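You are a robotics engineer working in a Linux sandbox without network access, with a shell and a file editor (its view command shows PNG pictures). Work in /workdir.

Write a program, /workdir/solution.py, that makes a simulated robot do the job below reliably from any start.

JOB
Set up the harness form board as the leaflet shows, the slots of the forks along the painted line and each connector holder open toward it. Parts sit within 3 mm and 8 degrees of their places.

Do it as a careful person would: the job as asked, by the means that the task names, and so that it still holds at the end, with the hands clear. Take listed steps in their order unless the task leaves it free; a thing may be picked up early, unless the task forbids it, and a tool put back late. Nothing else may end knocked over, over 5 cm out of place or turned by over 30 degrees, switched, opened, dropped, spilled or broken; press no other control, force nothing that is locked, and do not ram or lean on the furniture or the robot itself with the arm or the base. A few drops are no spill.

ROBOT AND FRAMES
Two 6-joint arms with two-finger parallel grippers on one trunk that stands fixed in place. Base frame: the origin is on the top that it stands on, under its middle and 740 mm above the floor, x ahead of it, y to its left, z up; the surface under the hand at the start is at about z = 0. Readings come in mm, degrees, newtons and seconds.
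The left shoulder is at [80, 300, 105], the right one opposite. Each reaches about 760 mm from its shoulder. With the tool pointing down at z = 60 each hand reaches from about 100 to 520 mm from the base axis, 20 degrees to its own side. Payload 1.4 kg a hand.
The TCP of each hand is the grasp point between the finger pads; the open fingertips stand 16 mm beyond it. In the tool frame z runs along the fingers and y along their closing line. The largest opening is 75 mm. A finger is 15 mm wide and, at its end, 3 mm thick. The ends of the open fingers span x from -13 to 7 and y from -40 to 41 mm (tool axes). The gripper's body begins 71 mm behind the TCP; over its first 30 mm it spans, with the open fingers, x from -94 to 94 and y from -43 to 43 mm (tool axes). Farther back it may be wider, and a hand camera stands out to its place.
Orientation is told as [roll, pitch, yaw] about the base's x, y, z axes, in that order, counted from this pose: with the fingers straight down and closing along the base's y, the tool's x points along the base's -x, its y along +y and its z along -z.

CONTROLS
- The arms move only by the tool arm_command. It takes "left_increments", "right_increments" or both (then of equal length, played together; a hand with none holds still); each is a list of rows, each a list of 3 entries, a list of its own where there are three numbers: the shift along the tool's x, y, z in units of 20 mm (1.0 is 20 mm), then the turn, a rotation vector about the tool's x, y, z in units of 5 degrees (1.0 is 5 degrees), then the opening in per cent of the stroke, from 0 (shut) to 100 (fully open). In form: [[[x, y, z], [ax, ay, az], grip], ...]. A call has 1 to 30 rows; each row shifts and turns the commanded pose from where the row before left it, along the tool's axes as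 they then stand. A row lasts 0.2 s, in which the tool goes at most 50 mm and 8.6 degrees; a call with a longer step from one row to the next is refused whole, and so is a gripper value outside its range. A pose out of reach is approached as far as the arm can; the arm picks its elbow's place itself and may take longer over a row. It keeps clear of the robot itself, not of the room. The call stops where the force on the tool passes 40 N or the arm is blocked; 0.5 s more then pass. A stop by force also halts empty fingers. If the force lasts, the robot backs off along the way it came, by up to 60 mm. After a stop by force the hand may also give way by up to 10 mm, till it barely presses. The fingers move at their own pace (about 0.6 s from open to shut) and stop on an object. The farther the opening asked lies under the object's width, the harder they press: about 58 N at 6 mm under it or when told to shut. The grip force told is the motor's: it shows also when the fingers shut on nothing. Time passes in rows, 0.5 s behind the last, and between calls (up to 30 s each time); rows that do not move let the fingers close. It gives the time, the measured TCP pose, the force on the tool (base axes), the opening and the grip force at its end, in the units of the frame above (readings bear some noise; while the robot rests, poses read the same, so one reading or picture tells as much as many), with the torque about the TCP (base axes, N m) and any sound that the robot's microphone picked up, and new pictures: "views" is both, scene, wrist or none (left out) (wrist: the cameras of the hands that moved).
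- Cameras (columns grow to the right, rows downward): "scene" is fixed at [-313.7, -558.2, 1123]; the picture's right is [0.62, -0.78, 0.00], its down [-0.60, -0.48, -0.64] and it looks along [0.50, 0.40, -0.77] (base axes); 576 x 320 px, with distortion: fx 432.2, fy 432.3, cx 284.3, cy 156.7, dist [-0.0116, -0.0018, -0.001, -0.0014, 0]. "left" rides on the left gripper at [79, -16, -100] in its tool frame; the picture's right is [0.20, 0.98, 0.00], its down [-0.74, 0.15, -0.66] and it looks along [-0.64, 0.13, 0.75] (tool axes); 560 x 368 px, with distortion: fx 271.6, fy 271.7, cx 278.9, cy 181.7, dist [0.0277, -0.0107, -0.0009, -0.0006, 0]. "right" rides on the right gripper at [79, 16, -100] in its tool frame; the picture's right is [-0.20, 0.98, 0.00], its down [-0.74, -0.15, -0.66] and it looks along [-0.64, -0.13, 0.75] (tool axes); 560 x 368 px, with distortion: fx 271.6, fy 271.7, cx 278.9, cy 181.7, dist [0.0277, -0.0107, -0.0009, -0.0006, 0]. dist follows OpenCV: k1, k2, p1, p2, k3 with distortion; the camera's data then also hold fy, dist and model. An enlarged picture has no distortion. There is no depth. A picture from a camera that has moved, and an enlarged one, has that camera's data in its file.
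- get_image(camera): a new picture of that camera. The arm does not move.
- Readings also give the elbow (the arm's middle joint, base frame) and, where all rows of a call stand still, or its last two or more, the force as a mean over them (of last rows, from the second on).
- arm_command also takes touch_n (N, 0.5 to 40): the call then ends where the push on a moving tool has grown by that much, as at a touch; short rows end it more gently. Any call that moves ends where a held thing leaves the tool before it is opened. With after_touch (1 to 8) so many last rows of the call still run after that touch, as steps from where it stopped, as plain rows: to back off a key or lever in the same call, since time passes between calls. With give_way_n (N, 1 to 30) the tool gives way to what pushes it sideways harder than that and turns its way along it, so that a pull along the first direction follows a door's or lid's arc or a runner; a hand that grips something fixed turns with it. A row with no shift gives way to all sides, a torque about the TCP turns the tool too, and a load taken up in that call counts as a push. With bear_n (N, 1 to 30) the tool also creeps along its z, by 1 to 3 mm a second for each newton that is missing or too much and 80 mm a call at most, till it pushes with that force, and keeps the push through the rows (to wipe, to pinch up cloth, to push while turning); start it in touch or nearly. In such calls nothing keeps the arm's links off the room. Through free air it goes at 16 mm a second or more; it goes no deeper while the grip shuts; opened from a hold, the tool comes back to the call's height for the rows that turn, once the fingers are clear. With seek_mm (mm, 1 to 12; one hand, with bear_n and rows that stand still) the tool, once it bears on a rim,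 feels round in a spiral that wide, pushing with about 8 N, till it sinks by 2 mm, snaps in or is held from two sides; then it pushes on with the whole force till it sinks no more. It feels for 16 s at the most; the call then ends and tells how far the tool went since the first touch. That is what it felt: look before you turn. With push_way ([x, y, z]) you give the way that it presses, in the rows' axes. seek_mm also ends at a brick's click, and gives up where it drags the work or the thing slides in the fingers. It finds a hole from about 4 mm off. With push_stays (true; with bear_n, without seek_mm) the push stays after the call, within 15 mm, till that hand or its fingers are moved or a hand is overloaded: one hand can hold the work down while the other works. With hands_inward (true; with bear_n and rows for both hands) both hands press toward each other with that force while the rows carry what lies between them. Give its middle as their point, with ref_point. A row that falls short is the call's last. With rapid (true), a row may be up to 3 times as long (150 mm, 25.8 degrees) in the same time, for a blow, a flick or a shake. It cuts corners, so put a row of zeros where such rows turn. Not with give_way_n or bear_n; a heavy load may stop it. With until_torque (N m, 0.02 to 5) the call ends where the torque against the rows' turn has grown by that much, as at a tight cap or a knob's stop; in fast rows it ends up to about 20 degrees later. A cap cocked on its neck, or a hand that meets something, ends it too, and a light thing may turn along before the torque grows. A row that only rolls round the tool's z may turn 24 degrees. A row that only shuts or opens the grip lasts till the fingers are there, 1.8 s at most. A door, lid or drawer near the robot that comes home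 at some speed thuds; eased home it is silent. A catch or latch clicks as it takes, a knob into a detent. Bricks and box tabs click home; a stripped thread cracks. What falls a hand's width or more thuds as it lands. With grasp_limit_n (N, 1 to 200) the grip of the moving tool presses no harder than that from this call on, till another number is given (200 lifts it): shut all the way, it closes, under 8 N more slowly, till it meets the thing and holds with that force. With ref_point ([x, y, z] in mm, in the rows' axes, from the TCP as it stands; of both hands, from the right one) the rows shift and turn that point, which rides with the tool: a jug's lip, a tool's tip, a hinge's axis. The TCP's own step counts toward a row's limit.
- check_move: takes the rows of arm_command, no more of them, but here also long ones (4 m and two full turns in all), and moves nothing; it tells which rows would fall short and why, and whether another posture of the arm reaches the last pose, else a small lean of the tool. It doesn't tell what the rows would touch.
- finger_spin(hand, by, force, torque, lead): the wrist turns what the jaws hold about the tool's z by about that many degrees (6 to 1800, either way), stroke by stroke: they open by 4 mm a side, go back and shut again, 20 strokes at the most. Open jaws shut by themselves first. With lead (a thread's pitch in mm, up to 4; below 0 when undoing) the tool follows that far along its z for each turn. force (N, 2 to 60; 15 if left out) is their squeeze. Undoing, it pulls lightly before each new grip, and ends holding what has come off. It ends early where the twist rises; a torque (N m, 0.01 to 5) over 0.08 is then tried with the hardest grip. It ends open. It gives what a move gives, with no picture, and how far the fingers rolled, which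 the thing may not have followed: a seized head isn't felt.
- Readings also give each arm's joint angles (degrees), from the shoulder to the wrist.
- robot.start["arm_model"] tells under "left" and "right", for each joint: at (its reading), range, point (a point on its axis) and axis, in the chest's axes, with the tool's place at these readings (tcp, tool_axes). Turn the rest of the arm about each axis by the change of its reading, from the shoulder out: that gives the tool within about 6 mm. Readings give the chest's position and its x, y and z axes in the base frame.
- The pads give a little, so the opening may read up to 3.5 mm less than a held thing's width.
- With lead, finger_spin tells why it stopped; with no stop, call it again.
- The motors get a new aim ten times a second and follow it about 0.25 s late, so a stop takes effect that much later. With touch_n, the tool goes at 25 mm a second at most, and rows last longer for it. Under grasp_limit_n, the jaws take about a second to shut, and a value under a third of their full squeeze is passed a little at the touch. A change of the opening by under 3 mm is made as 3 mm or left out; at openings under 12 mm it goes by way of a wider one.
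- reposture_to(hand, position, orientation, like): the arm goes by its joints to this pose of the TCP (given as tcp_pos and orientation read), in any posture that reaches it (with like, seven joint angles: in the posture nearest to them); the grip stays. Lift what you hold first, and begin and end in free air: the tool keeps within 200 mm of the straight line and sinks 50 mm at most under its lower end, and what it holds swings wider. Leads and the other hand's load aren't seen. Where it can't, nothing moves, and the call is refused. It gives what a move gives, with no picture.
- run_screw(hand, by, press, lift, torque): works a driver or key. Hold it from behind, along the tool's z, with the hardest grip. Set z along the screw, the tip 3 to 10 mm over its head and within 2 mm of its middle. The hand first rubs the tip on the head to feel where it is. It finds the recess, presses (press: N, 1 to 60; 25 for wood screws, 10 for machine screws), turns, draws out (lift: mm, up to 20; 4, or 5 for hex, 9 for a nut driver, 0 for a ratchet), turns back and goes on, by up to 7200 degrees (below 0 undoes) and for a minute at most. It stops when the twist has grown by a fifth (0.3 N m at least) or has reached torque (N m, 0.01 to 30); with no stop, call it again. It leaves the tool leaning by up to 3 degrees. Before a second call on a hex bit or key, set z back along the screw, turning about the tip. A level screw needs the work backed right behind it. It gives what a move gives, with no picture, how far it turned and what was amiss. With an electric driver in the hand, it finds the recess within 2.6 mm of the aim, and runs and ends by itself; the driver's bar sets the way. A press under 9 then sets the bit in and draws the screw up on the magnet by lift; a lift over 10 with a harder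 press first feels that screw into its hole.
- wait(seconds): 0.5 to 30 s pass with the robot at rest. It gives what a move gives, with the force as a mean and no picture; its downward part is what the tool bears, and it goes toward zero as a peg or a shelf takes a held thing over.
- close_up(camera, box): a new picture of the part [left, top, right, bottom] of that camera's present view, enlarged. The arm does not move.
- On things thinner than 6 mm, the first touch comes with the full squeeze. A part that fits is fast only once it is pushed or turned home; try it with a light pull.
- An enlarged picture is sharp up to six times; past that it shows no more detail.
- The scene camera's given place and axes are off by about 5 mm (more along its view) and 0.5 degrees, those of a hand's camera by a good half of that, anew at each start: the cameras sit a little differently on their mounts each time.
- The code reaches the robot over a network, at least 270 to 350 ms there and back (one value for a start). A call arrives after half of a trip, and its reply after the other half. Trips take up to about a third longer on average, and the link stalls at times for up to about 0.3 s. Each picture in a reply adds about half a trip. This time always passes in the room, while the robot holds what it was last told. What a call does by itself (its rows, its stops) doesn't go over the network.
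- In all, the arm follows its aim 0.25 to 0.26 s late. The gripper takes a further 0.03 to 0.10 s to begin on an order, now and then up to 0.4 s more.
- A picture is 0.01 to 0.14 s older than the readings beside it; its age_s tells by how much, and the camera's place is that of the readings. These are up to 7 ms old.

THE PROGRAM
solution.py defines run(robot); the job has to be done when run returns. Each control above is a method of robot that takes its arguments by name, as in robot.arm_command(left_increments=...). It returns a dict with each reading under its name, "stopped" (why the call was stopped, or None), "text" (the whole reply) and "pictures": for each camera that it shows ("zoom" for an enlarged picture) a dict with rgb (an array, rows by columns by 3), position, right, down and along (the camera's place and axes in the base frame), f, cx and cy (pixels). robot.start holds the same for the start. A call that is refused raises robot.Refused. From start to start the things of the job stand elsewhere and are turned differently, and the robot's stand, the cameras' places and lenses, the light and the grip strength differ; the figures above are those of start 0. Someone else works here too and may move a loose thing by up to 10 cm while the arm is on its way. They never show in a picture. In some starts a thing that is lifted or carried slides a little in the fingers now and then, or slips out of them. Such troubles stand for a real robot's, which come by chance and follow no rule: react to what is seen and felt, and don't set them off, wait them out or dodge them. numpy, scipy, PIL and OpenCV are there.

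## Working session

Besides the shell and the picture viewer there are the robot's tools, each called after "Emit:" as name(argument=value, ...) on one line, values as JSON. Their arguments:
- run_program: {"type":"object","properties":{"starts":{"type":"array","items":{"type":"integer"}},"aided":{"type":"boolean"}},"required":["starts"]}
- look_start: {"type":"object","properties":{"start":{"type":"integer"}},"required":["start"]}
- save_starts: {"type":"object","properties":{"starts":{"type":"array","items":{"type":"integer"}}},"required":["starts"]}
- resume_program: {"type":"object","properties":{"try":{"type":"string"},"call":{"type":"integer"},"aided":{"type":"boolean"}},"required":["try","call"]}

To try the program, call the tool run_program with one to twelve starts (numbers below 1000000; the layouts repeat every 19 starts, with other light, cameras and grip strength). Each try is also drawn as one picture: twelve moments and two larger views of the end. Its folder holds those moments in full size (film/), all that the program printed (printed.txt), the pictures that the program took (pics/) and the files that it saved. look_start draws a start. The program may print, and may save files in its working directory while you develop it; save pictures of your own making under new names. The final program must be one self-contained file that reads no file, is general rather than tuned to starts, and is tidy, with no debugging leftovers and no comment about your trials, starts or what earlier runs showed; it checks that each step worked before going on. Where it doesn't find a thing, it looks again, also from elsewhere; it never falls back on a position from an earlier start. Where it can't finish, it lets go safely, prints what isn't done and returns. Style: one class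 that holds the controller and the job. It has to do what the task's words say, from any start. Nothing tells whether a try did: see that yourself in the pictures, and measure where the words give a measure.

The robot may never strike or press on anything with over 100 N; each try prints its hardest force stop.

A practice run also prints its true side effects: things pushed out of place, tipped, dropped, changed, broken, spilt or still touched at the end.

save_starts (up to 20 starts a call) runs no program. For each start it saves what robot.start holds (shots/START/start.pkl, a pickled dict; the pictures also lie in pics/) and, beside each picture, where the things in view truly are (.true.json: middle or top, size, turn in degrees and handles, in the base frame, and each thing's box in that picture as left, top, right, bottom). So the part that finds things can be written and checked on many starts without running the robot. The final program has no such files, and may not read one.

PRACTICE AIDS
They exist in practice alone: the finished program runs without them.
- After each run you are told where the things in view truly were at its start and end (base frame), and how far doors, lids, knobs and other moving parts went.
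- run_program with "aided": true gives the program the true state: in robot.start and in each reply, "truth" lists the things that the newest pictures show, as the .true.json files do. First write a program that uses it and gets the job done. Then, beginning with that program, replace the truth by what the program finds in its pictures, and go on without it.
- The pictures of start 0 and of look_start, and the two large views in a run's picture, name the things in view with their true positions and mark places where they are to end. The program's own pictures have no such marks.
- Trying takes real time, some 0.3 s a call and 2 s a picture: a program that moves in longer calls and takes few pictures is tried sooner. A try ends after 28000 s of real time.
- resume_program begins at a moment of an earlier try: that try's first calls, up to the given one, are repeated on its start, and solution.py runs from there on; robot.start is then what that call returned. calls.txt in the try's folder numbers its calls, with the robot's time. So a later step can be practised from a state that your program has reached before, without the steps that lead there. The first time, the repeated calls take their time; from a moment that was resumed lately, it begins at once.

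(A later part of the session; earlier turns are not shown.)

```bash
cd /workdir && sed -n 1,330p src/50_job.py
```

```text
# ----------------------------------------------------------------------------------------------------- the job

class FormBoardJob:
    """Finds the board and the parts with the hand cameras and sets the parts, checking each step."""

    def __init__(self, robot):
        self.robot = robot
        self.random = np.random.default_rng(0)
        self.base = np.array([-320.0, 0, 0])
        self.arms = [Record(name=name, side=side, errors=np.zeros((5, 6)), drift=np.eye(4), sightings=[],
                            casts=[], grip=NARROW, held=None) for name, side in (("left", 1), ("right", -1))]
        self.note(robot.start)
        for arm in self.arms:
            arm.mount = self.camera_mount(arm, robot.start["pictures"][arm.name])
            arm.balls = gripper_balls(arm.mount[:3, 3])
        self.table = box(pose(-100 * Z), (2000, 2000, 100))
        self.board = box(pose(BOARD_TOP / 2 * Z), BOARD_HALF)
        self.blocks, self.parts, self.suspects = [], [], []
        self.leaflet = self.leaflet_box(pose((140, 0, 0)), 350)
        self.ground = np.stack(np.meshgrid(np.arange(-350, 400, 2.0), np.arange(-700, 700, 2.0), [0]), -1)[:, :, 0]
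        self.maps = {name: np.zeros(self.ground.shape[:2], np.float32) for name in ("white", "wood")}
        self.cells = np.array(list(product(range(-330, 341, 20), range(-550, 551, 20), [0])), float)
        self.unseen = np.ones(len(self.cells))

    # --------------------------------------------------------------------------------------------- the arms

    def note(self, reply):
        for arm in self.arms:
            if arm.name + "_tcp_pos" in reply:
                arm.q = joint_angles(arm.side, pose((-60, -300 * arm.side, 0)) @ read_tool(reply, arm.name))
                arm.opening = reply[arm.name + "_opening"]
                arm.force = np.array(reply[arm.name + "_wrist_force"])
        return reply

    def other(self, arm):
        return self.arms[arm is self.arms[0]]

    def tool(self, arm, q=None):
        """Where the tool truly is at these joint readings, or at the present ones."""
        return true_frames(arm.side, arm.q if q is None else q, self.base, arm.errors)[6]

    def foot(self, arm):
        return foot_pose(arm.side, self.base, arm.errors)

    def joints(self, arm, T):
        """The joint readings at which the tool truly is at T, and how far they are from a limit."""
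        true = joint_angles(arm.side, inv(self.foot(arm)) @ T)
        q = true - joint_errors(arm.side, true - arm.errors[0], arm.errors)
        return q, self.margin(true, q)

    @staticmethod
    def margin(true, q):
        """How far the joints are from their limits and the elbow from being straight."""
        return np.minimum(joint_margin(q), np.minimum(true[..., 2], q[..., 2]) - ELBOW_BEND - 10)

    def supports(self):
        return [self.table, self.board] + self.blocks

    @staticmethod
    def leaflet_box(edge, half_width):
        """The leaflet, leaning back from its lower edge."""
        return box(edge @ spin(Y, 28) @ pose((40, 0, 150)), (42, half_width, 158))

    def trunk_boxes(self):
        """The robot's mast and the feet of its arms."""
        base = pose((*self.base[:2], 0), self.base[2] * Z)
        return [box(base @ pose(middle), half) for middle, half in TRUNK]

    def robot_boxes(self, arm, whole=False):
        """The robot's trunk and the other arm; with whole also this arm up to its wrist."""
        boxes = self.trunk_boxes()
        for each in self.arms:
            frames = true_frames(each.side, each.q, self.base, each.errors)
            if whole or each is not arm:
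                boxes += [box(frames[1] @ pose((0, 0, 140)), (38, 45, 170)),
                          box(frames[2] @ pose((-30, 0, 125)), (70, 48, 170))]
            if each is not arm:
                boxes += [box(frames[3] @ pose((-38, 0, 40)), (78, 45, 80)),
                          box(frames[6] @ pose((0, 0, -62)), (100, 66, 80))]
        return boxes

    def surroundings(self):
        """The leaflet, and the bounds of the work place: the walls and the neighbouring station."""
        return [self.leaflet, box(pose((510, 0, 0)), (100, 2000, 1000)), box(pose((0, 685, 0)), (2000, 100, 1000)),
                box(pose((-45, -600, 0)), (85, 102, 45)), box(pose((0, -900, 0)), (400, 290, 70)),
                box(pose((320, -860, 0)), (200, 320, 280))]

    def part_boxes(self, but=None):
        return ([box(p.T @ pose(p.shape.middle), p.shape.half) for p in self.parts if p is not but]
                + [box(pose(s.place), (20, 20, 40)) for s in self.suspects])

    def clearance(self, arm, q, opening=None, but=None):
        """The room around the arm and what it holds at each row of joint readings, and its lowest height."""
        frames = true_frames(arm.side, q, self.base, arm.errors)
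        opening = np.reshape(max(arm.grip, arm.opening) if opening is None else opening, (-1, 1, 1))
        centres = [apply(frames[6], arm.balls[:, :3] + opening / 2 * arm.balls[:, 4:] * Y)]
        radii = [arm.balls[:, 3]]
        for link, centre, radius in LINK_BALLS:
            centres.append(apply(frames[link], [centre]))
            radii.append([radius])
        if arm.held and but is None:
            shape, but = arm.held.shape, arm.held
            centres.append(apply(frames[6] @ arm.held.in_hand, np.outer([6, 27, 2 * shape.half[2] - 12], Z)))
            radii.append([7] + [norm(shape.half[:2])] * 2)
        centres, radii = np.concatenate(centres, 1).astype(np.float32), np.concatenate(radii)
        middle = apply(frames[6], (0, 0, -60))
        room = np.full(len(centres), 60.0)
        for b in self.supports() + self.surroundings() + self.robot_boxes(arm) + self.part_boxes(but):
            near = box_distance(middle, b) < (260 if b.half.max() < 40 else 2000)
            if near.any():
                room[near] = np.minimum(room[near], (box_distance(centres[near], b) - radii).min(1))
        return room, (centres[..., 2] - radii).min(1)

    def raised(self, arm, T, shift):
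        """Joint readings for the tool shifted from T, leaning outward no more than the wrist needs; or None."""
        heading = self.base[2] - arm.side * self.joints(arm, T)[0][0]
        leans = np.outer(np.arange(0, 45, 1.5), -spin(Z, heading)[:3, 1])
        q, margin = self.joints(arm, pose(shift) @ turned_about(T[:3, 3], leans) @ T)
        return q[np.argmax(margin > 1.5)] if (margin > 1.5).any() else None

    def between(self, arm, a, b, step):
        """Joint readings after a up to b, with the tool moving at most step mm or a fifth as many degrees each."""
        tools = link_frames(arm.side, np.linspace(a, b, 9))[6]
        moves = twist(inv(tools[:-1]) @ tools[1:])
        length = 8 * max(norm(moves[:, :3], axis=1).max(), 5 * norm(moves[:, 3:], axis=1).max())
        return np.linspace(a, b, int(length / step) + 2)[1:]

    def find_way(self, arm, goal):
        """Joint readings to pass on a clear way to the goal, high above loose things where it can; or None."""
        nodes = [arm.q, goal]
        for q in (arm.q, goal):
            T = self.tool(arm, q)
            up = max(125 - T[2, 3], 25) * Z
            inward = -spin(Z, self.base[2] - arm.side * q[0])[:3, 0]
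            nodes += [self.raised(arm, T, up + more) for more in (0, 40 * Z, 80 * inward, -60 * inward)]
            nodes += [np.r_[q[0], -15, 100, 80, 90, q[5]], np.r_[q[0], PARKED[1:]]]
        nodes = [q for q in nodes if q is not None]
        ends = self.clearance(arm, np.array(nodes[:2]))[0]
        queue, done = [(0.0, True, [0])], set()
        while queue:
            cost, checked, way = heapq.heappop(queue)
            if way[-1] in done:
                continue
            if not checked:
                room, height = self.clearance(arm, self.between(arm, nodes[way[-2]], nodes[way[-1]], 15))
                if room.min() > min([10] + [ends[i] - 1.5 for i in way[-2:] if i < 2]):
                    risk = 2 * np.maximum(25 - room, 0).sum() + 1.5 * np.maximum(80 - height, 0).sum()
                    heapq.heappush(queue, (cost + risk, True, way))
            elif way[-1] == 1:
                return [nodes[i] for i in way[1:]]
            else:
                done.add(way[-1])
                for i in set(range(len(nodes))) - done:
                    length = norm((nodes[i] - nodes[way[-1]]) * (6, 6, 5, 4, 4, 2))
                    heapq.heappush(queue, (cost + length + 20, False, way + [i]))
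        return None

    def rows(self, arm, path):
        """The rows that take the tool from where it is read through these joint readings."""
        tools = link_frames(arm.side, np.vstack([arm.q, path]))[6]
        return [[(move[:3] / 20).tolist(), (move[3:] / 5).tolist(), 100 * arm.grip / STROKE]
                for move in twist(inv(tools[:-1]) @ tools[1:])]

    def send(self, arm, rows, **options):
        """Plays rows; tells whether they ran to their end, and raises if the held part is gone."""
        for first in range(0, len(rows), 30):
            reply = self.note(self.robot.arm_command(**{arm.name + "_increments": rows[first:first + 30]}, **options))
            if arm.held and arm.opening < 6:
                part, arm.held, arm.grip = arm.held, None, NARROW
                part.T = pose(apply(self.tool(arm) @ part.in_hand, part.shape.middle) * (1, 1, 0))
                self.lose(part)
                raise RuntimeError("a part slipped out of the fingers")
            if reply["stopped"] or "out of reach" in reply["text"]:
                return False
        return True

    def follow(self, arm, way, step=36):
        """Goes through joint readings, starting and ending gently."""
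        path = np.vstack([arm.q] + [self.between(arm, a, b, step) for a, b in zip([arm.q] + way, way)])
        path = np.vstack([(2 * path[0] + path[1]) / 3, path[1:-1], (path[-2] + 3 * path[-1]) / 4, path[-1]])
        return self.send(arm, self.rows(arm, path))

    def allowed(self, arm, way):
        """Whether the robot says that it can go through these joint readings."""
        count = 30 // len(way)
        path = np.vstack([np.linspace(a, b, count + 1)[1:] for a, b in zip([arm.q] + way, way)])
        try:
            reply = self.robot.check_move(**{arm.name + "_increments": self.rows(arm, path)})
        except self.robot.Refused:
            return False
        return "short" not in reply["text"]

    def travel(self, arm, goal, then=()):
        """Takes the arm to the goal, if there is a way and the robot could then go on as given."""
        if abs(self.other(arm).q - PARKED).max() > 8 and goal is not PARKED:
            self.travel(self.other(arm), PARKED)
        way = self.find_way(arm, goal)
        return way is not None and self.allowed(arm, way + list(then)) and self.follow(arm, way)

    # -------------------------------------------------------------------------------------------- calibration

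    @staticmethod
    def camera_mount(arm, picture):
        """The camera's pose in the tool frame, corrected by where the fingers appear."""
        camera = pose(picture["position"])
        camera[:3, :3] = Rotation.from_matrix(np.transpose([picture[k] for k in ("right", "down", "along")])).as_matrix()
        mount = inv(pose((60, 300 * arm.side, 0)) @ link_frames(arm.side, arm.q)[6]) @ camera
        view = make_view(picture, mount)
        view.tints = {"dark": np.clip((4.45 - np.log(view.rgb[..., 0] + 8)) / 0.3, -1, 1)}
        view.depth = np.full(view.size[::-1], 1000, np.float32)
        match = outline_matcher(view, gripper_pieces(arm.opening, 3), "dark")
        fits = [align(view, pose(shift), match, (14, 10, 6, 4, 3, 3), mount, [6, 6, 6, 0.3, 0.3, 0.3])
                for shift in 4 * np.array([0 * X, X, -X, Y, -Y, Z, -Z])]
        return inv(max(fits, key=lambda fit: fit.hits).T) @ mount

    def sight_board(self, arm, view, learn=True):
        """Measures the camera's pose against the board, if enough of it shows, and learns from that."""
        match, frame = board_matcher(view), self.tool(arm, view.q)
        loose = len(arm.sightings) < 3
        best = None
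        for attempt in range(60 if loose else 1):
            jolt = frame @ untwist(min(attempt, 1) * self.random.normal(size=6) * (14, 14, 8, 2, 2, 2)) @ inv(frame)
            reaches = (30, 20, 12, 8, 5, 3, 3) if loose else (8, 5, 3, 3)
            fit = align(view, jolt, match, reaches, frame, [20, 20, 20, 5, 5, 5])
            if best is None or fit.hits * fit.share > best.hits * best.share:
                best = fit
            if best.share > 0.8:
                break
        if best.hits < (200 if loose else 60) or best.share < 0.6:
            return
        if learn:
            covariance = inv(best.information + 1e-3 * np.eye(6)) + np.diag([0.4, 0.4, 0.4, 0.1, 0.1, 0.1]) ** 2
            arm.sightings.append(Record(q=view.q, inverse=inv(frame) @ best.T, weight=inv(np.linalg.cholesky(covariance))))
            self.calibrate()
        view.T = self.camera(arm, view.q)
        view.T = inv(align(view, np.eye(4), match, (5, 3, 3), frame, [1.5, 1.5, 1.5, 0.4, 0.4, 0.4]).T) @ view.T

    def calibrate(self):
        """Fits the robot's place and the errors of both arms to all sightings of the board."""
        def misses(x):
            found = [x[3:], 1e-3 * (x[:3] - self.base)]
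            for arm, errors in zip(self.arms, x[3:].reshape(2, 5, 6) * ERROR_SPREAD):
                if arm.sightings:
                    q, inverse, weight = [np.array([vars(s)[k] for s in arm.sightings]) for k in ("q", "inverse", "weight")]
                    miss = weight @ twist(inverse @ true_frames(arm.side, q, x[:3], errors)[6] @ untwist(errors[4]))[..., None]
                    found.append(miss.ravel())
            return np.concatenate(found)

        start = np.r_[self.base, np.ravel([arm.errors / ERROR_SPREAD for arm in self.arms])]
        x = least_squares(misses, start, loss="soft_l1", f_scale=3, x_scale="jac", max_nfev=12, ftol=1e-3).x
        self.base = x[:3]
        for arm, errors in zip(self.arms, x[3:].reshape(2, 5, 6) * ERROR_SPREAD):
            arm.errors = errors

    def camera(self, arm, q):
        return self.tool(arm, q) @ untwist(arm.errors[4]) @ arm.mount

    def find_board(self):
        """Looks over the table from above each arm's foot till the board is found."""
        for arm in self.arms:
            self.follow(arm, [PARKED])
        views = []
        for headings in ((-5, 40), (-35, 18, 60), (5, 30)):
            for arm in self.arms:
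                for heading in headings:
                    self.follow(arm, [np.array([heading, -18, 100, 86, 90, 0.0])])
                    views.append((arm, self.picture(arm)))
                    self.chart(views[-1][1])
                self.follow(arm, [PARKED])
            place, score = self.find_rectangle("white", BOARD_HALF, 30, np.zeros(3), (150, 520), range(-30, 31, 3))
            if score > 0.15:
                self.base = twist(inv(place) @ pose((*self.base[:2], 0), self.base[2] * Z))[[0, 1, 5]]
                for chart in self.maps.values():
                    chart[:] = 0
                for arm, view in sorted(views, key=lambda pair: abs(self.tool(pair[0], pair[1].q)[1, 3])):
                    view.T = self.camera(arm, view.q)
                    self.sight_board(arm, view)
                if any(arm.sightings for arm in self.arms):
                    return views
        raise RuntimeError("the board was not found")

    def learn_arms(self):
        """Looks at the board from varied postures till the errors of both arms are known."""
        views = self.find_board()
        rim = BOARD_EDGES[0][::8]
        for arm in sorted(self.arms, key=lambda a: -len(a.sightings)):
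            def worth(q, cameras):
                known = np.array([s.q for s in arm.sightings] + [arm.q])
                novelty = norm((q[:, None] - known) * (1, 1, 1, 1, 1, 0.5), axis=2).min(1)
                return 150 * self.in_sight(cameras, rim).mean(1) + np.minimum(novelty, 70)

            for _ in range(9):
                if len(arm.sightings) >= 6:
                    break
                if self.go_looking(arm, rim, (230, 380), worth, 55 if len(arm.sightings) < 2 else 30):
                    views.append((arm, self.picture(arm)))
                    self.sight_board(arm, views[-1][1])
                    if len(arm.sightings) > 3:
                        self.take_in(arm, views[-1][1])
        for arm, view in views:
            view.T = self.camera(arm, view.q)
            self.chart(view)
        self.place_furniture()

    # ------------------------------------------------------------------------------------------------ looking

    def picture(self, arm):
        """A new view from the arm's camera, brought to one brightness and to one colour of the table."""
        reply = self.note(self.robot.get_image(camera=arm.name))
        view = self.view_of(arm, reply["pictures"][arm.name], self.camera(arm, arm.q))
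        view.rgb *= 130 / np.median(view.rgb[..., 0][view.gripper == 0])
        table = tints(view.rgb)["table"] > -0.9
        if table.mean() > 0.1:
            arm.casts.append(np.median(view.rgb[table] / (view.rgb[table][:, :1] + 1e-3), 0) / TABLE_COLOUR)
        view.rgb /= np.median(arm.casts or [1], 0)
        view.tints = tints(view.rgb)
        return view

    @staticmethod
    def view_of(arm, picture, T):
        view = make_view(picture, T)
        view.q, (view.gripper, view.gripper_depth) = arm.q, gripper_depth(view, arm.mount, arm.opening)
        return view

    def mark_known(self, arm, view, but=None):
        """Notes for each pixel how far off the first known thing is, and whether colours there may mislead."""
        ways = rays(view, coarse_grid(view))
        eye = view.T[:3, 3]
        plain = ray_range(eye, ways, self.supports())
        busy = ray_range(eye, ways, self.surroundings() + self.robot_boxes(arm, whole=True), 2)
```

```bash
cd /workdir && sed -n 330,600p src/50_job.py; cat src/45_grips.py src/80_run.py
```

```text
        busy = ray_range(eye, ways, self.surroundings() + self.robot_boxes(arm, whole=True), 2)
        view.ground = full_size(view, np.minimum(plain, 2000))
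        view.depth = np.minimum(full_size(view, np.minimum(plain, busy).clip(0, 2000)), view.gripper_depth)
        view.clutter = np.maximum(full_size(view, busy < plain + 1), view.gripper)
        for part in self.parts:
            depth = apply(inv(view.T), self.middle(part))[2]
            if part is not but and depth > 50:
                covered = silhouette(view, part.shape.pieces, inv(view.T) @ part.T, 2) > 0
                view.depth[covered] = np.minimum(view.depth[covered], depth)
                if but is not None and but.colour == part.colour:
                    view.clutter[covered] = 1

    def close_up(self, arm, view, place, but=None):
        """An enlarged picture around a place in the arm's present view; None if the place is outside it."""
        seen = apply(inv(view.T), place)
        uv = pixels(view, seen)
        if seen[2] < 40 or not in_picture(view, uv):
            return None
        half = view.size / 2 * np.clip(90 * view.f * norm(seen) / seen[2] ** 2 / view.size[1], 1 / 6, 0.8)
        uv = np.clip(uv, half, view.size - half)
        left, top, right, bottom = np.r_[uv - half, uv + half].round().astype(int).tolist()
        reply = self.robot.close_up(camera=arm.name, box=[left, top, right, bottom])
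        near = self.view_of(arm, reply["pictures"]["zoom"], view.T)
        near.rgb *= np.divide(cv2.mean(view.rgb[top:bottom, left:right])[:3], cv2.mean(near.rgb)[:3])
        near.tints = tints(near.rgb)
        self.mark_known(arm, near, but)
        return near

    def look(self, arm, but=None, learn=True):
        view = self.picture(arm)
        self.sight_board(arm, view, learn)
        arm.drift = self.camera(arm, view.q) @ inv(view.T)
        if arm.held:
            arm.held.T = view.T @ inv(arm.mount) @ arm.held.in_hand
        self.take_in(arm, view, but)
        return view

    def chart(self, view):
        """Enters in the maps where the picture shows white and wooden things on the table."""
        points = [apply(inv(view.T), self.ground + height * Z) for height in (0, BOARD_TOP)]
        low, high = [pixels(view, p) for p in points]
        weight = 0.6 * np.clip(2 - norm(points[0], axis=2) / 350, 0, 1) * (points[1][..., 2] > 40)
        for uv in (low, high):
            weight *= in_picture(view, uv) & (sample(view.gripper, uv) == 0)
        table, white, wood = [np.maximum(view.tints[name], 0) for name in ("table", "white", "wood")]
        for name, value in (("white", sample(white - table - wood, low)),
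                            ("wood", np.minimum(sample(wood - table - white, low), sample(wood - table - white, high)))):
            self.maps[name] += weight * abs(value) * (np.sign(value) - self.maps[name])

    def find_rectangle(self, name, half, rim, middle, reach, turns, open_behind=False):
        """The pose within reach of middle at which a rectangle fits one of the maps best, and how well."""
        size = int(norm(np.add(half[:2], rim)) / 2) + 1
        around = 2.0 * np.stack(np.meshgrid(*[np.arange(-size, size + 1)] * 2, [0]), -1)[:, :, 0]
        span = np.array(reach) // 2
        chart = cv2.getRectSubPix(np.pad(np.tanh(3 * self.maps[name]), 1), 2 * (span + size) + 1,
                                  (middle - self.ground[0, 0])[:2] / 2 + 1)
        best = None, -np.inf
        for turn in turns:
            local = apply(spin(Z, -turn), around)[..., :2]
            beyond = (abs(local) - half[:2]).max(-1)
            template = np.clip(-beyond, -1, 1) * (abs(beyond) < rim) * ~(open_behind & (local[..., 0] > 0))
            _, score, _, at = cv2.minMaxLoc(cv2.matchTemplate(chart, template.astype(np.float32), cv2.TM_CCORR))
            if score / abs(template).sum() > best[1]:
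                best = pose(middle + np.r_[2 * (at - span), 0], turn * Z), score / abs(template).sum()
        return best

    def place_furniture(self):
        """Finds the leaflet and the two peg blocks in the maps."""
        place, score = self.find_rectangle("white", (40, 210), 20, 240 * X, (160, 200), range(-24, 25, 2), True)
        if score > 0.3:
            self.leaflet = self.leaflet_box(place @ pose(-40 * X), 222)
        self.blocks = []
        for side in (-1, 1):
            place, score = self.find_rectangle("wood", BLOCK_HALF, 30, 320 * side * Y, (160, 160), range(-90, 90, 6))
            turns = twist(place)[5] + np.arange(-5, 6)
            place, score = self.find_rectangle("wood", BLOCK_HALF, 10, place[:3, 3], (16, 16), turns)
            if score > 0.15:
                self.blocks.append(box(place @ pose(BOARD_TOP / 2 * Z), BLOCK_HALF))

    def take_in(self, arm, view, but=None):
        """Brings the maps and the lists of parts and suspects up to date with a picture, all but one part."""
        self.chart(view)
        self.mark_known(arm, view)
        explained = {colour: view.gripper.copy() for colour in KINDS}
        for part in list(self.parts):
            C = inv(view.T) @ part.T
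            middle = apply(C, part.shape.middle)
            if middle[2] < 50:
                continue
            covered = silhouette(view, part.shape.pieces, C) > 0
            shown = covered & (view.depth > middle[2] - 20)
            around = silhouette(view, part.shape.pieces, C, 3 + 0.015 * middle[2])
            if part is not but and in_picture(view, pixels(view, middle), 20) and shown.sum() > 0.7 * covered.sum():
                if (view.tints[part.colour][around > view.gripper] > 0).sum() > 0.45 * shown.sum():
                    part.seen = view
                elif norm(middle) < 450:
                    if not self.examine(arm, view, part):
                        self.lose(part)
                        continue
                    around = silhouette(view, part.shape.pieces, inv(view.T) @ part.T, 5)
            explained[part.colour] |= around
        found = [(colour, *blob) for colour in KINDS for blob in self.blobs(view, colour, explained[colour])]
        earlier = self.suspects
        self.suspects = [s for s in earlier if not self.shows(view, s.place[None] * (1, 1, 0))[0]]
        for colour, place, whole in found:
            if but is None or but.colour != colour or norm(self.middle(but) - place) > 45:
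                self.register(arm, view, colour, place, whole, earlier)
        self.unseen[self.shows(view, self.cells)] *= 0.1

    @staticmethod
    def shows(view, places):
        """Whether a part at each of these places on the table would show whole and near."""
        offsets = np.array([(0, 0, 60), (25, 0, 25), (-25, 0, 25), (0, 25, 25), (0, -25, 25)])
        points = apply(inv(view.T), places + offsets[:, None])
        return (visible(view, points * 0.9) & (norm(points, axis=2) < 480)).all(0)

    def blobs(self, view, colour, explained):
        """The places of patches of a colour that may be parts, and whether each shows whole and near."""
        mask = ((view.tints[colour] > 0) & (explained == 0)).astype(np.uint8)
        free = mask * (view.clutter == 0)
        width = cv2.distanceTransform(free, cv2.DIST_L2, 3) * view.ground / view.f
        count, labels = cv2.connectedComponents(free)
        for label in np.unique(labels[width > (10 if colour == "black" else 5)]):
            patch = (labels == label).astype(np.uint8)
            uv = np.argwhere(patch)[:, ::-1].astype(float)
            way, depth = rays(view, uv.mean(0)), np.median(view.ground[patch > 0])
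            place = view.T[:3, 3] + way * (depth + 22 / min(way[2], -0.2))
            area = len(uv) * (depth / view.f) ** 2 / norm(way)
            if 150 < area < 8000 and norm(self.cells - place, axis=1).min() < 55:
                cut = (cv2.dilate(patch, np.ones((5, 5))) & view.gripper).any() or not in_picture(view, uv).all()
                yield place, not cut and norm(place - view.T[:3, 3]) < 480

    def register(self, arm, view, colour, place, whole, earlier):
        """Enters a patch of colour as a part if its pose can be made out, else as a suspect."""
        def same(suspect):
            return suspect.colour == colour and norm(suspect.place - place) < 70

        looks = max([s.looks for s in earlier if same(s)] + [[]], key=len)
        self.suspects = [s for s in self.suspects if not same(s)]
        shape = SHAPES[KINDS[colour]]
        part = Record(colour=colour, shape=shape, T=pose(place - shape.middle), lead=0, seen=view)
        if not (whole and self.examine(arm, view, part)):
            self.suspects.append(Record(colour=colour, place=place, looks=looks))
            return
        twins = [p for p in self.parts if p.colour == colour and p is not arm.held]
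        if twins:
            gaps = np.array([norm(self.middle(p) - self.middle(part)) for p in twins])
            if gaps.min() < 15:
                self.forget(twins[np.argmin(gaps)])
            elif colour not in self.missing():
                self.lose(twins[np.argmin(gaps + [500 * (p.seen is view or self.is_home(p)) for p in twins])])
        self.parts.append(part)

    def examine(self, arm, view, part):
        """Finds the part's pose anew in an enlarged picture; tells whether that worked."""
        near = self.close_up(arm, view, self.middle(part), part)
        if near is None:
            return False
        fit = identify(near, part, self.middle(part), self.supports())
        if fit.doubt < FAIR_FIT:
            part.T, part.lead = at_rest(part.shape, fit.T, view.T[:3, 3], self.supports()), fit.lead
        return fit.doubt < FAIR_FIT

    def forget(self, part):
        self.parts = [p for p in self.parts if p is not part]

    def lose(self, part):
        """Strikes a part off the list and marks the table around its last place as unseen."""
        self.forget(part)
        self.suspects.append(Record(colour=part.colour, place=self.middle(part), looks=[]))
        self.unseen[norm(self.cells - self.middle(part), axis=1) < 140] = 5

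    @staticmethod
    def middle(part):
        return apply(part.T, part.shape.middle)

    @staticmethod
    def in_sight(cameras, points):
        """For each camera pose, which points lie in the part of its picture that the shut fingers leave free."""
        x, y, z = np.moveaxis(apply(inv(cameras), points), -1, 0)
        return (abs(x) < 0.95 * z - 40) & (y > 35 - 0.65 * z) & (y < np.minimum(1.7 * abs(x) - 0.2 * z, 0.38 * z) - 30)

    def go_looking(self, arm, targets, distances, worth, room=20):
        """Takes the arm to the posture worth most among many from which its camera sees one of the targets."""
        count, arm.grip = 6000, NARROW
        heading, tilt, roll, distance, aside = self.random.uniform(
            (0, 0, 0, distances[0], -22), (360, 55, 360, distances[1], 22), (count, 5)).T
        cameras = (pose(targets[self.random.integers(len(targets), size=count)]) @ spin(Z, heading) @ spin(Y, 180 - tilt)
                   @ pose(np.outer(-distance, Z), np.outer(roll, Z)) @ spin(Y, aside) @ spin(X, -22))
        q, margin = self.joints(arm, cameras @ inv(arm.mount))
        usable = (margin > 3) & (abs(q[:, 0]) < 115) & (abs(q[:, 4] - 90) < 55) & (q[:, 1] > -50)
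        q, cameras = q[usable], cameras[usable]
        if not len(q):
            return False
        value = worth(q, cameras)
        order = np.argsort(0.15 * norm((q - arm.q) * (1, 1, 1, 1, 1, 0.7), axis=1) - value)[:300]
        free, height = self.clearance(arm, q[order])
        order = order[(free > room) & (height > 65 + room) & (value[order] > 0)]
        return any(self.travel(arm, goal) for goal in q[order[:8]])

    def unhidden(self, arm, cameras, points):
        """For each camera pose, which points are in sight, near enough and not behind anything."""
        ways = points - cameras[:, None, :3, 3]
        shown = self.in_sight(cameras, points) & (norm(ways, axis=2) < 440)
        eyes = np.broadcast_to(cameras[:, None, :3, 3], ways.shape)
        shown[shown] = ray_range(eyes[shown], ways[shown], [self.leaflet] + self.robot_boxes(arm)) > 0.99
        return shown

    def nearest_arms(self, place):
        return sorted(self.arms, key=lambda arm: norm(self.tool(arm, PARKED)[:2, 3] - place[:2]))

    def look_at(self, place, looks):
        """Brings a camera to see a place from a new side, which joins the looks; gives the arm, or None."""
        points = place + 15 * np.array([X, -X, Y, -Y, Z])
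        for arm in self.nearest_arms(place):
            def worth(q, cameras):
                ways = cameras[:, :3, 3] - place
                novelty = np.min([angle_between(unit(ways), way) for way in looks + [Z]], 0)
                plain = ray_range(place, -unit(ways), [self.leaflet] + self.robot_boxes(arm), 20) > 80
                return self.unhidden(arm, cameras, points).all(1) * (100 + np.minimum(novelty, 40) + 40 * plain
                                                                     - 0.15 * norm(ways, axis=1))

            if self.go_looking(arm, place[None], (170, 400), worth):
                looks.append(unit(self.camera(arm, arm.q)[:3, 3] - place))
                return arm
        looks.append(Z)
        return None

    def missing(self):
        """The colours of which fewer parts are known than the leaflet calls for."""
        return {colour for colour in GOALS if sum(p.colour == colour for p in self.parts) < len(GOALS[colour])}

    def survey(self):
        """Searches the table till all parts are known, the places not yet seen first."""
        likely = np.where((abs(self.cells[:, :2]) < (270, 480)).all(1), 1, 0.15)
        for b in self.trunk_boxes() + self.surroundings():
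            likely *= box_distance(self.cells + 10 * Z, b) > 10
        likely *= ray_range(self.cells, np.tile(Z, (len(self.cells), 1)), [self.leaflet]) > 1000
        arm = max(self.arms, key=lambda a: abs(a.q - PARKED).max())
        for _ in range(40):
            if not self.missing():
                break
            doubtful = [s for s in self.suspects if s.colour in self.missing() and len(s.looks) < 4]
            mine = [s for s in doubtful if self.nearest_arms(s.place)[0] is arm]
            own = arm.side * (self.cells[:, 1] - self.base[1]) > 0
            weight = self.unseen * likely
            if mine:
                suspect = min(mine, key=lambda s: len(s.looks))
                looker = self.look_at(suspect.place, suspect.looks)
                if looker:
                    self.look(looker)
            elif weight[own].sum() < (0.5 if doubtful else 0.25) * weight.sum():
                arm = self.other(arm)
            else:
                chosen = self.random.choice(len(weight), 150, p=weight / weight.sum())
                targets = self.cells[chosen] + 25 * Z
                if self.go_looking(arm, targets, (240, 400), lambda q, c: 4.0 * self.unhidden(arm, c, targets).sum(1)):
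                    view = self.look(arm)
                    self.unseen[self.unhidden(arm, view.T[None], self.cells + 25 * Z)[0]] *= 0.5
                else:
                    self.unseen[own] *= 0.5
        self.place_furniture()
# ------------------------------------------------------------------------------------------------------- grips

# For each kind of part: turns of the closing line about the part's axis, heights on that axis at which the pads
# may pinch, the range of the tool's lean from that axis, the width between the pads, and a cost for a poorer hold.
GRIPS = {
    "holder": [((0, 180), (33,), (-180, 170), 30, 0), ((90, 270), (23, 27), (-180, 170), 32, 12)],
    "fork": [((0, 180), (28, 42), (-180, 170), 26, 0), ((90, 270), (26,), (-180, 170), 16, 4)],
    "post": [(range(0, 360, 30), (58,), (-50, 50), 20.8, 0), (range(0, 360, 30), (33,), (40, 50), 14, 0),
             ((0, 180), (39,), (60, 70), 14, 0), ((0, 180), (45,), (80, 110), 14, 0),
             ((0, 180), (29,), (-110, -90), 14, 0), (range(0, 360, 30), (41,), (-140, -130), 14, 0)],
}
# Leans at which the camera sees a held part from its end or cannot see a post's peg, and costs for them.
BLIND_LEANS = {"holder": ((10, 25, 50, 65), (0, 8, 8, 0)), "fork": ((5, 25, 50, 65), (0, 15, 15, 0)),
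               "post": ((-20, -10, 0, 10, 100, 120), (0, 4, 25, 60, 60, 0))}


def grips(part):
    """The ways to hold a part: the tool's poses in the part's frame, the widths between the pads, and costs."""
    up = part.T[2, :3]
    level = np.degrees(np.arctan2(up[1], up[0])) if KINDS[part.colour] == "post" and abs(up[2]) < 0.95 else 0
    turn, height, lean, depth, width, cost = np.transpose([
        (turn + level, height, lean, depth, width, cost)
        for turns, heights, leans, width, cost in GRIPS[KINDS[part.colour]]
        for turn, height, lean, depth in product(turns, heights, range(leans[0], leans[1] + 1, 5), (1.5, 5, 11))])
    tools = (pose(np.outer(height, Z), np.outer(turn, Z)) @ spin(Y, lean + 180) @ pose(np.outer(depth - FINGERTIP, Z)))
    return tools, width, cost + 0.8 * (11 - depth) + np.interp(lean, *BLIND_LEANS[KINDS[part.colour]])


def cheapest_legs(costs, finals):
    """The cheapest chain of up to four legs from spot 0 to one of the spots 1 to finals.

    costs[spot, arm, grip] is the price of taking or leaving the part there. Gives the sum and (arm, grip, spot) legs.
    """
    flat = costs.reshape(len(costs), -1)
    left = np.full(len(flat), np.inf)
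    left[1:finals + 1] = 0
    for _ in range(4):
        left = np.minimum(left, (flat + (flat + left[:, None]).min(0)).min(1))
    legs, spot = [], 0
    while 0 < left[spot] < np.inf:
        way = np.argmin(flat[spot] + (flat + left[:, None]).min(0))
        spot = np.argmin(flat[:, way] + left)
        legs.append((*np.unravel_index(way, costs.shape[1:]), spot))
    return left[0], legs
def run(robot):
    FormBoardJob(robot).run()
```

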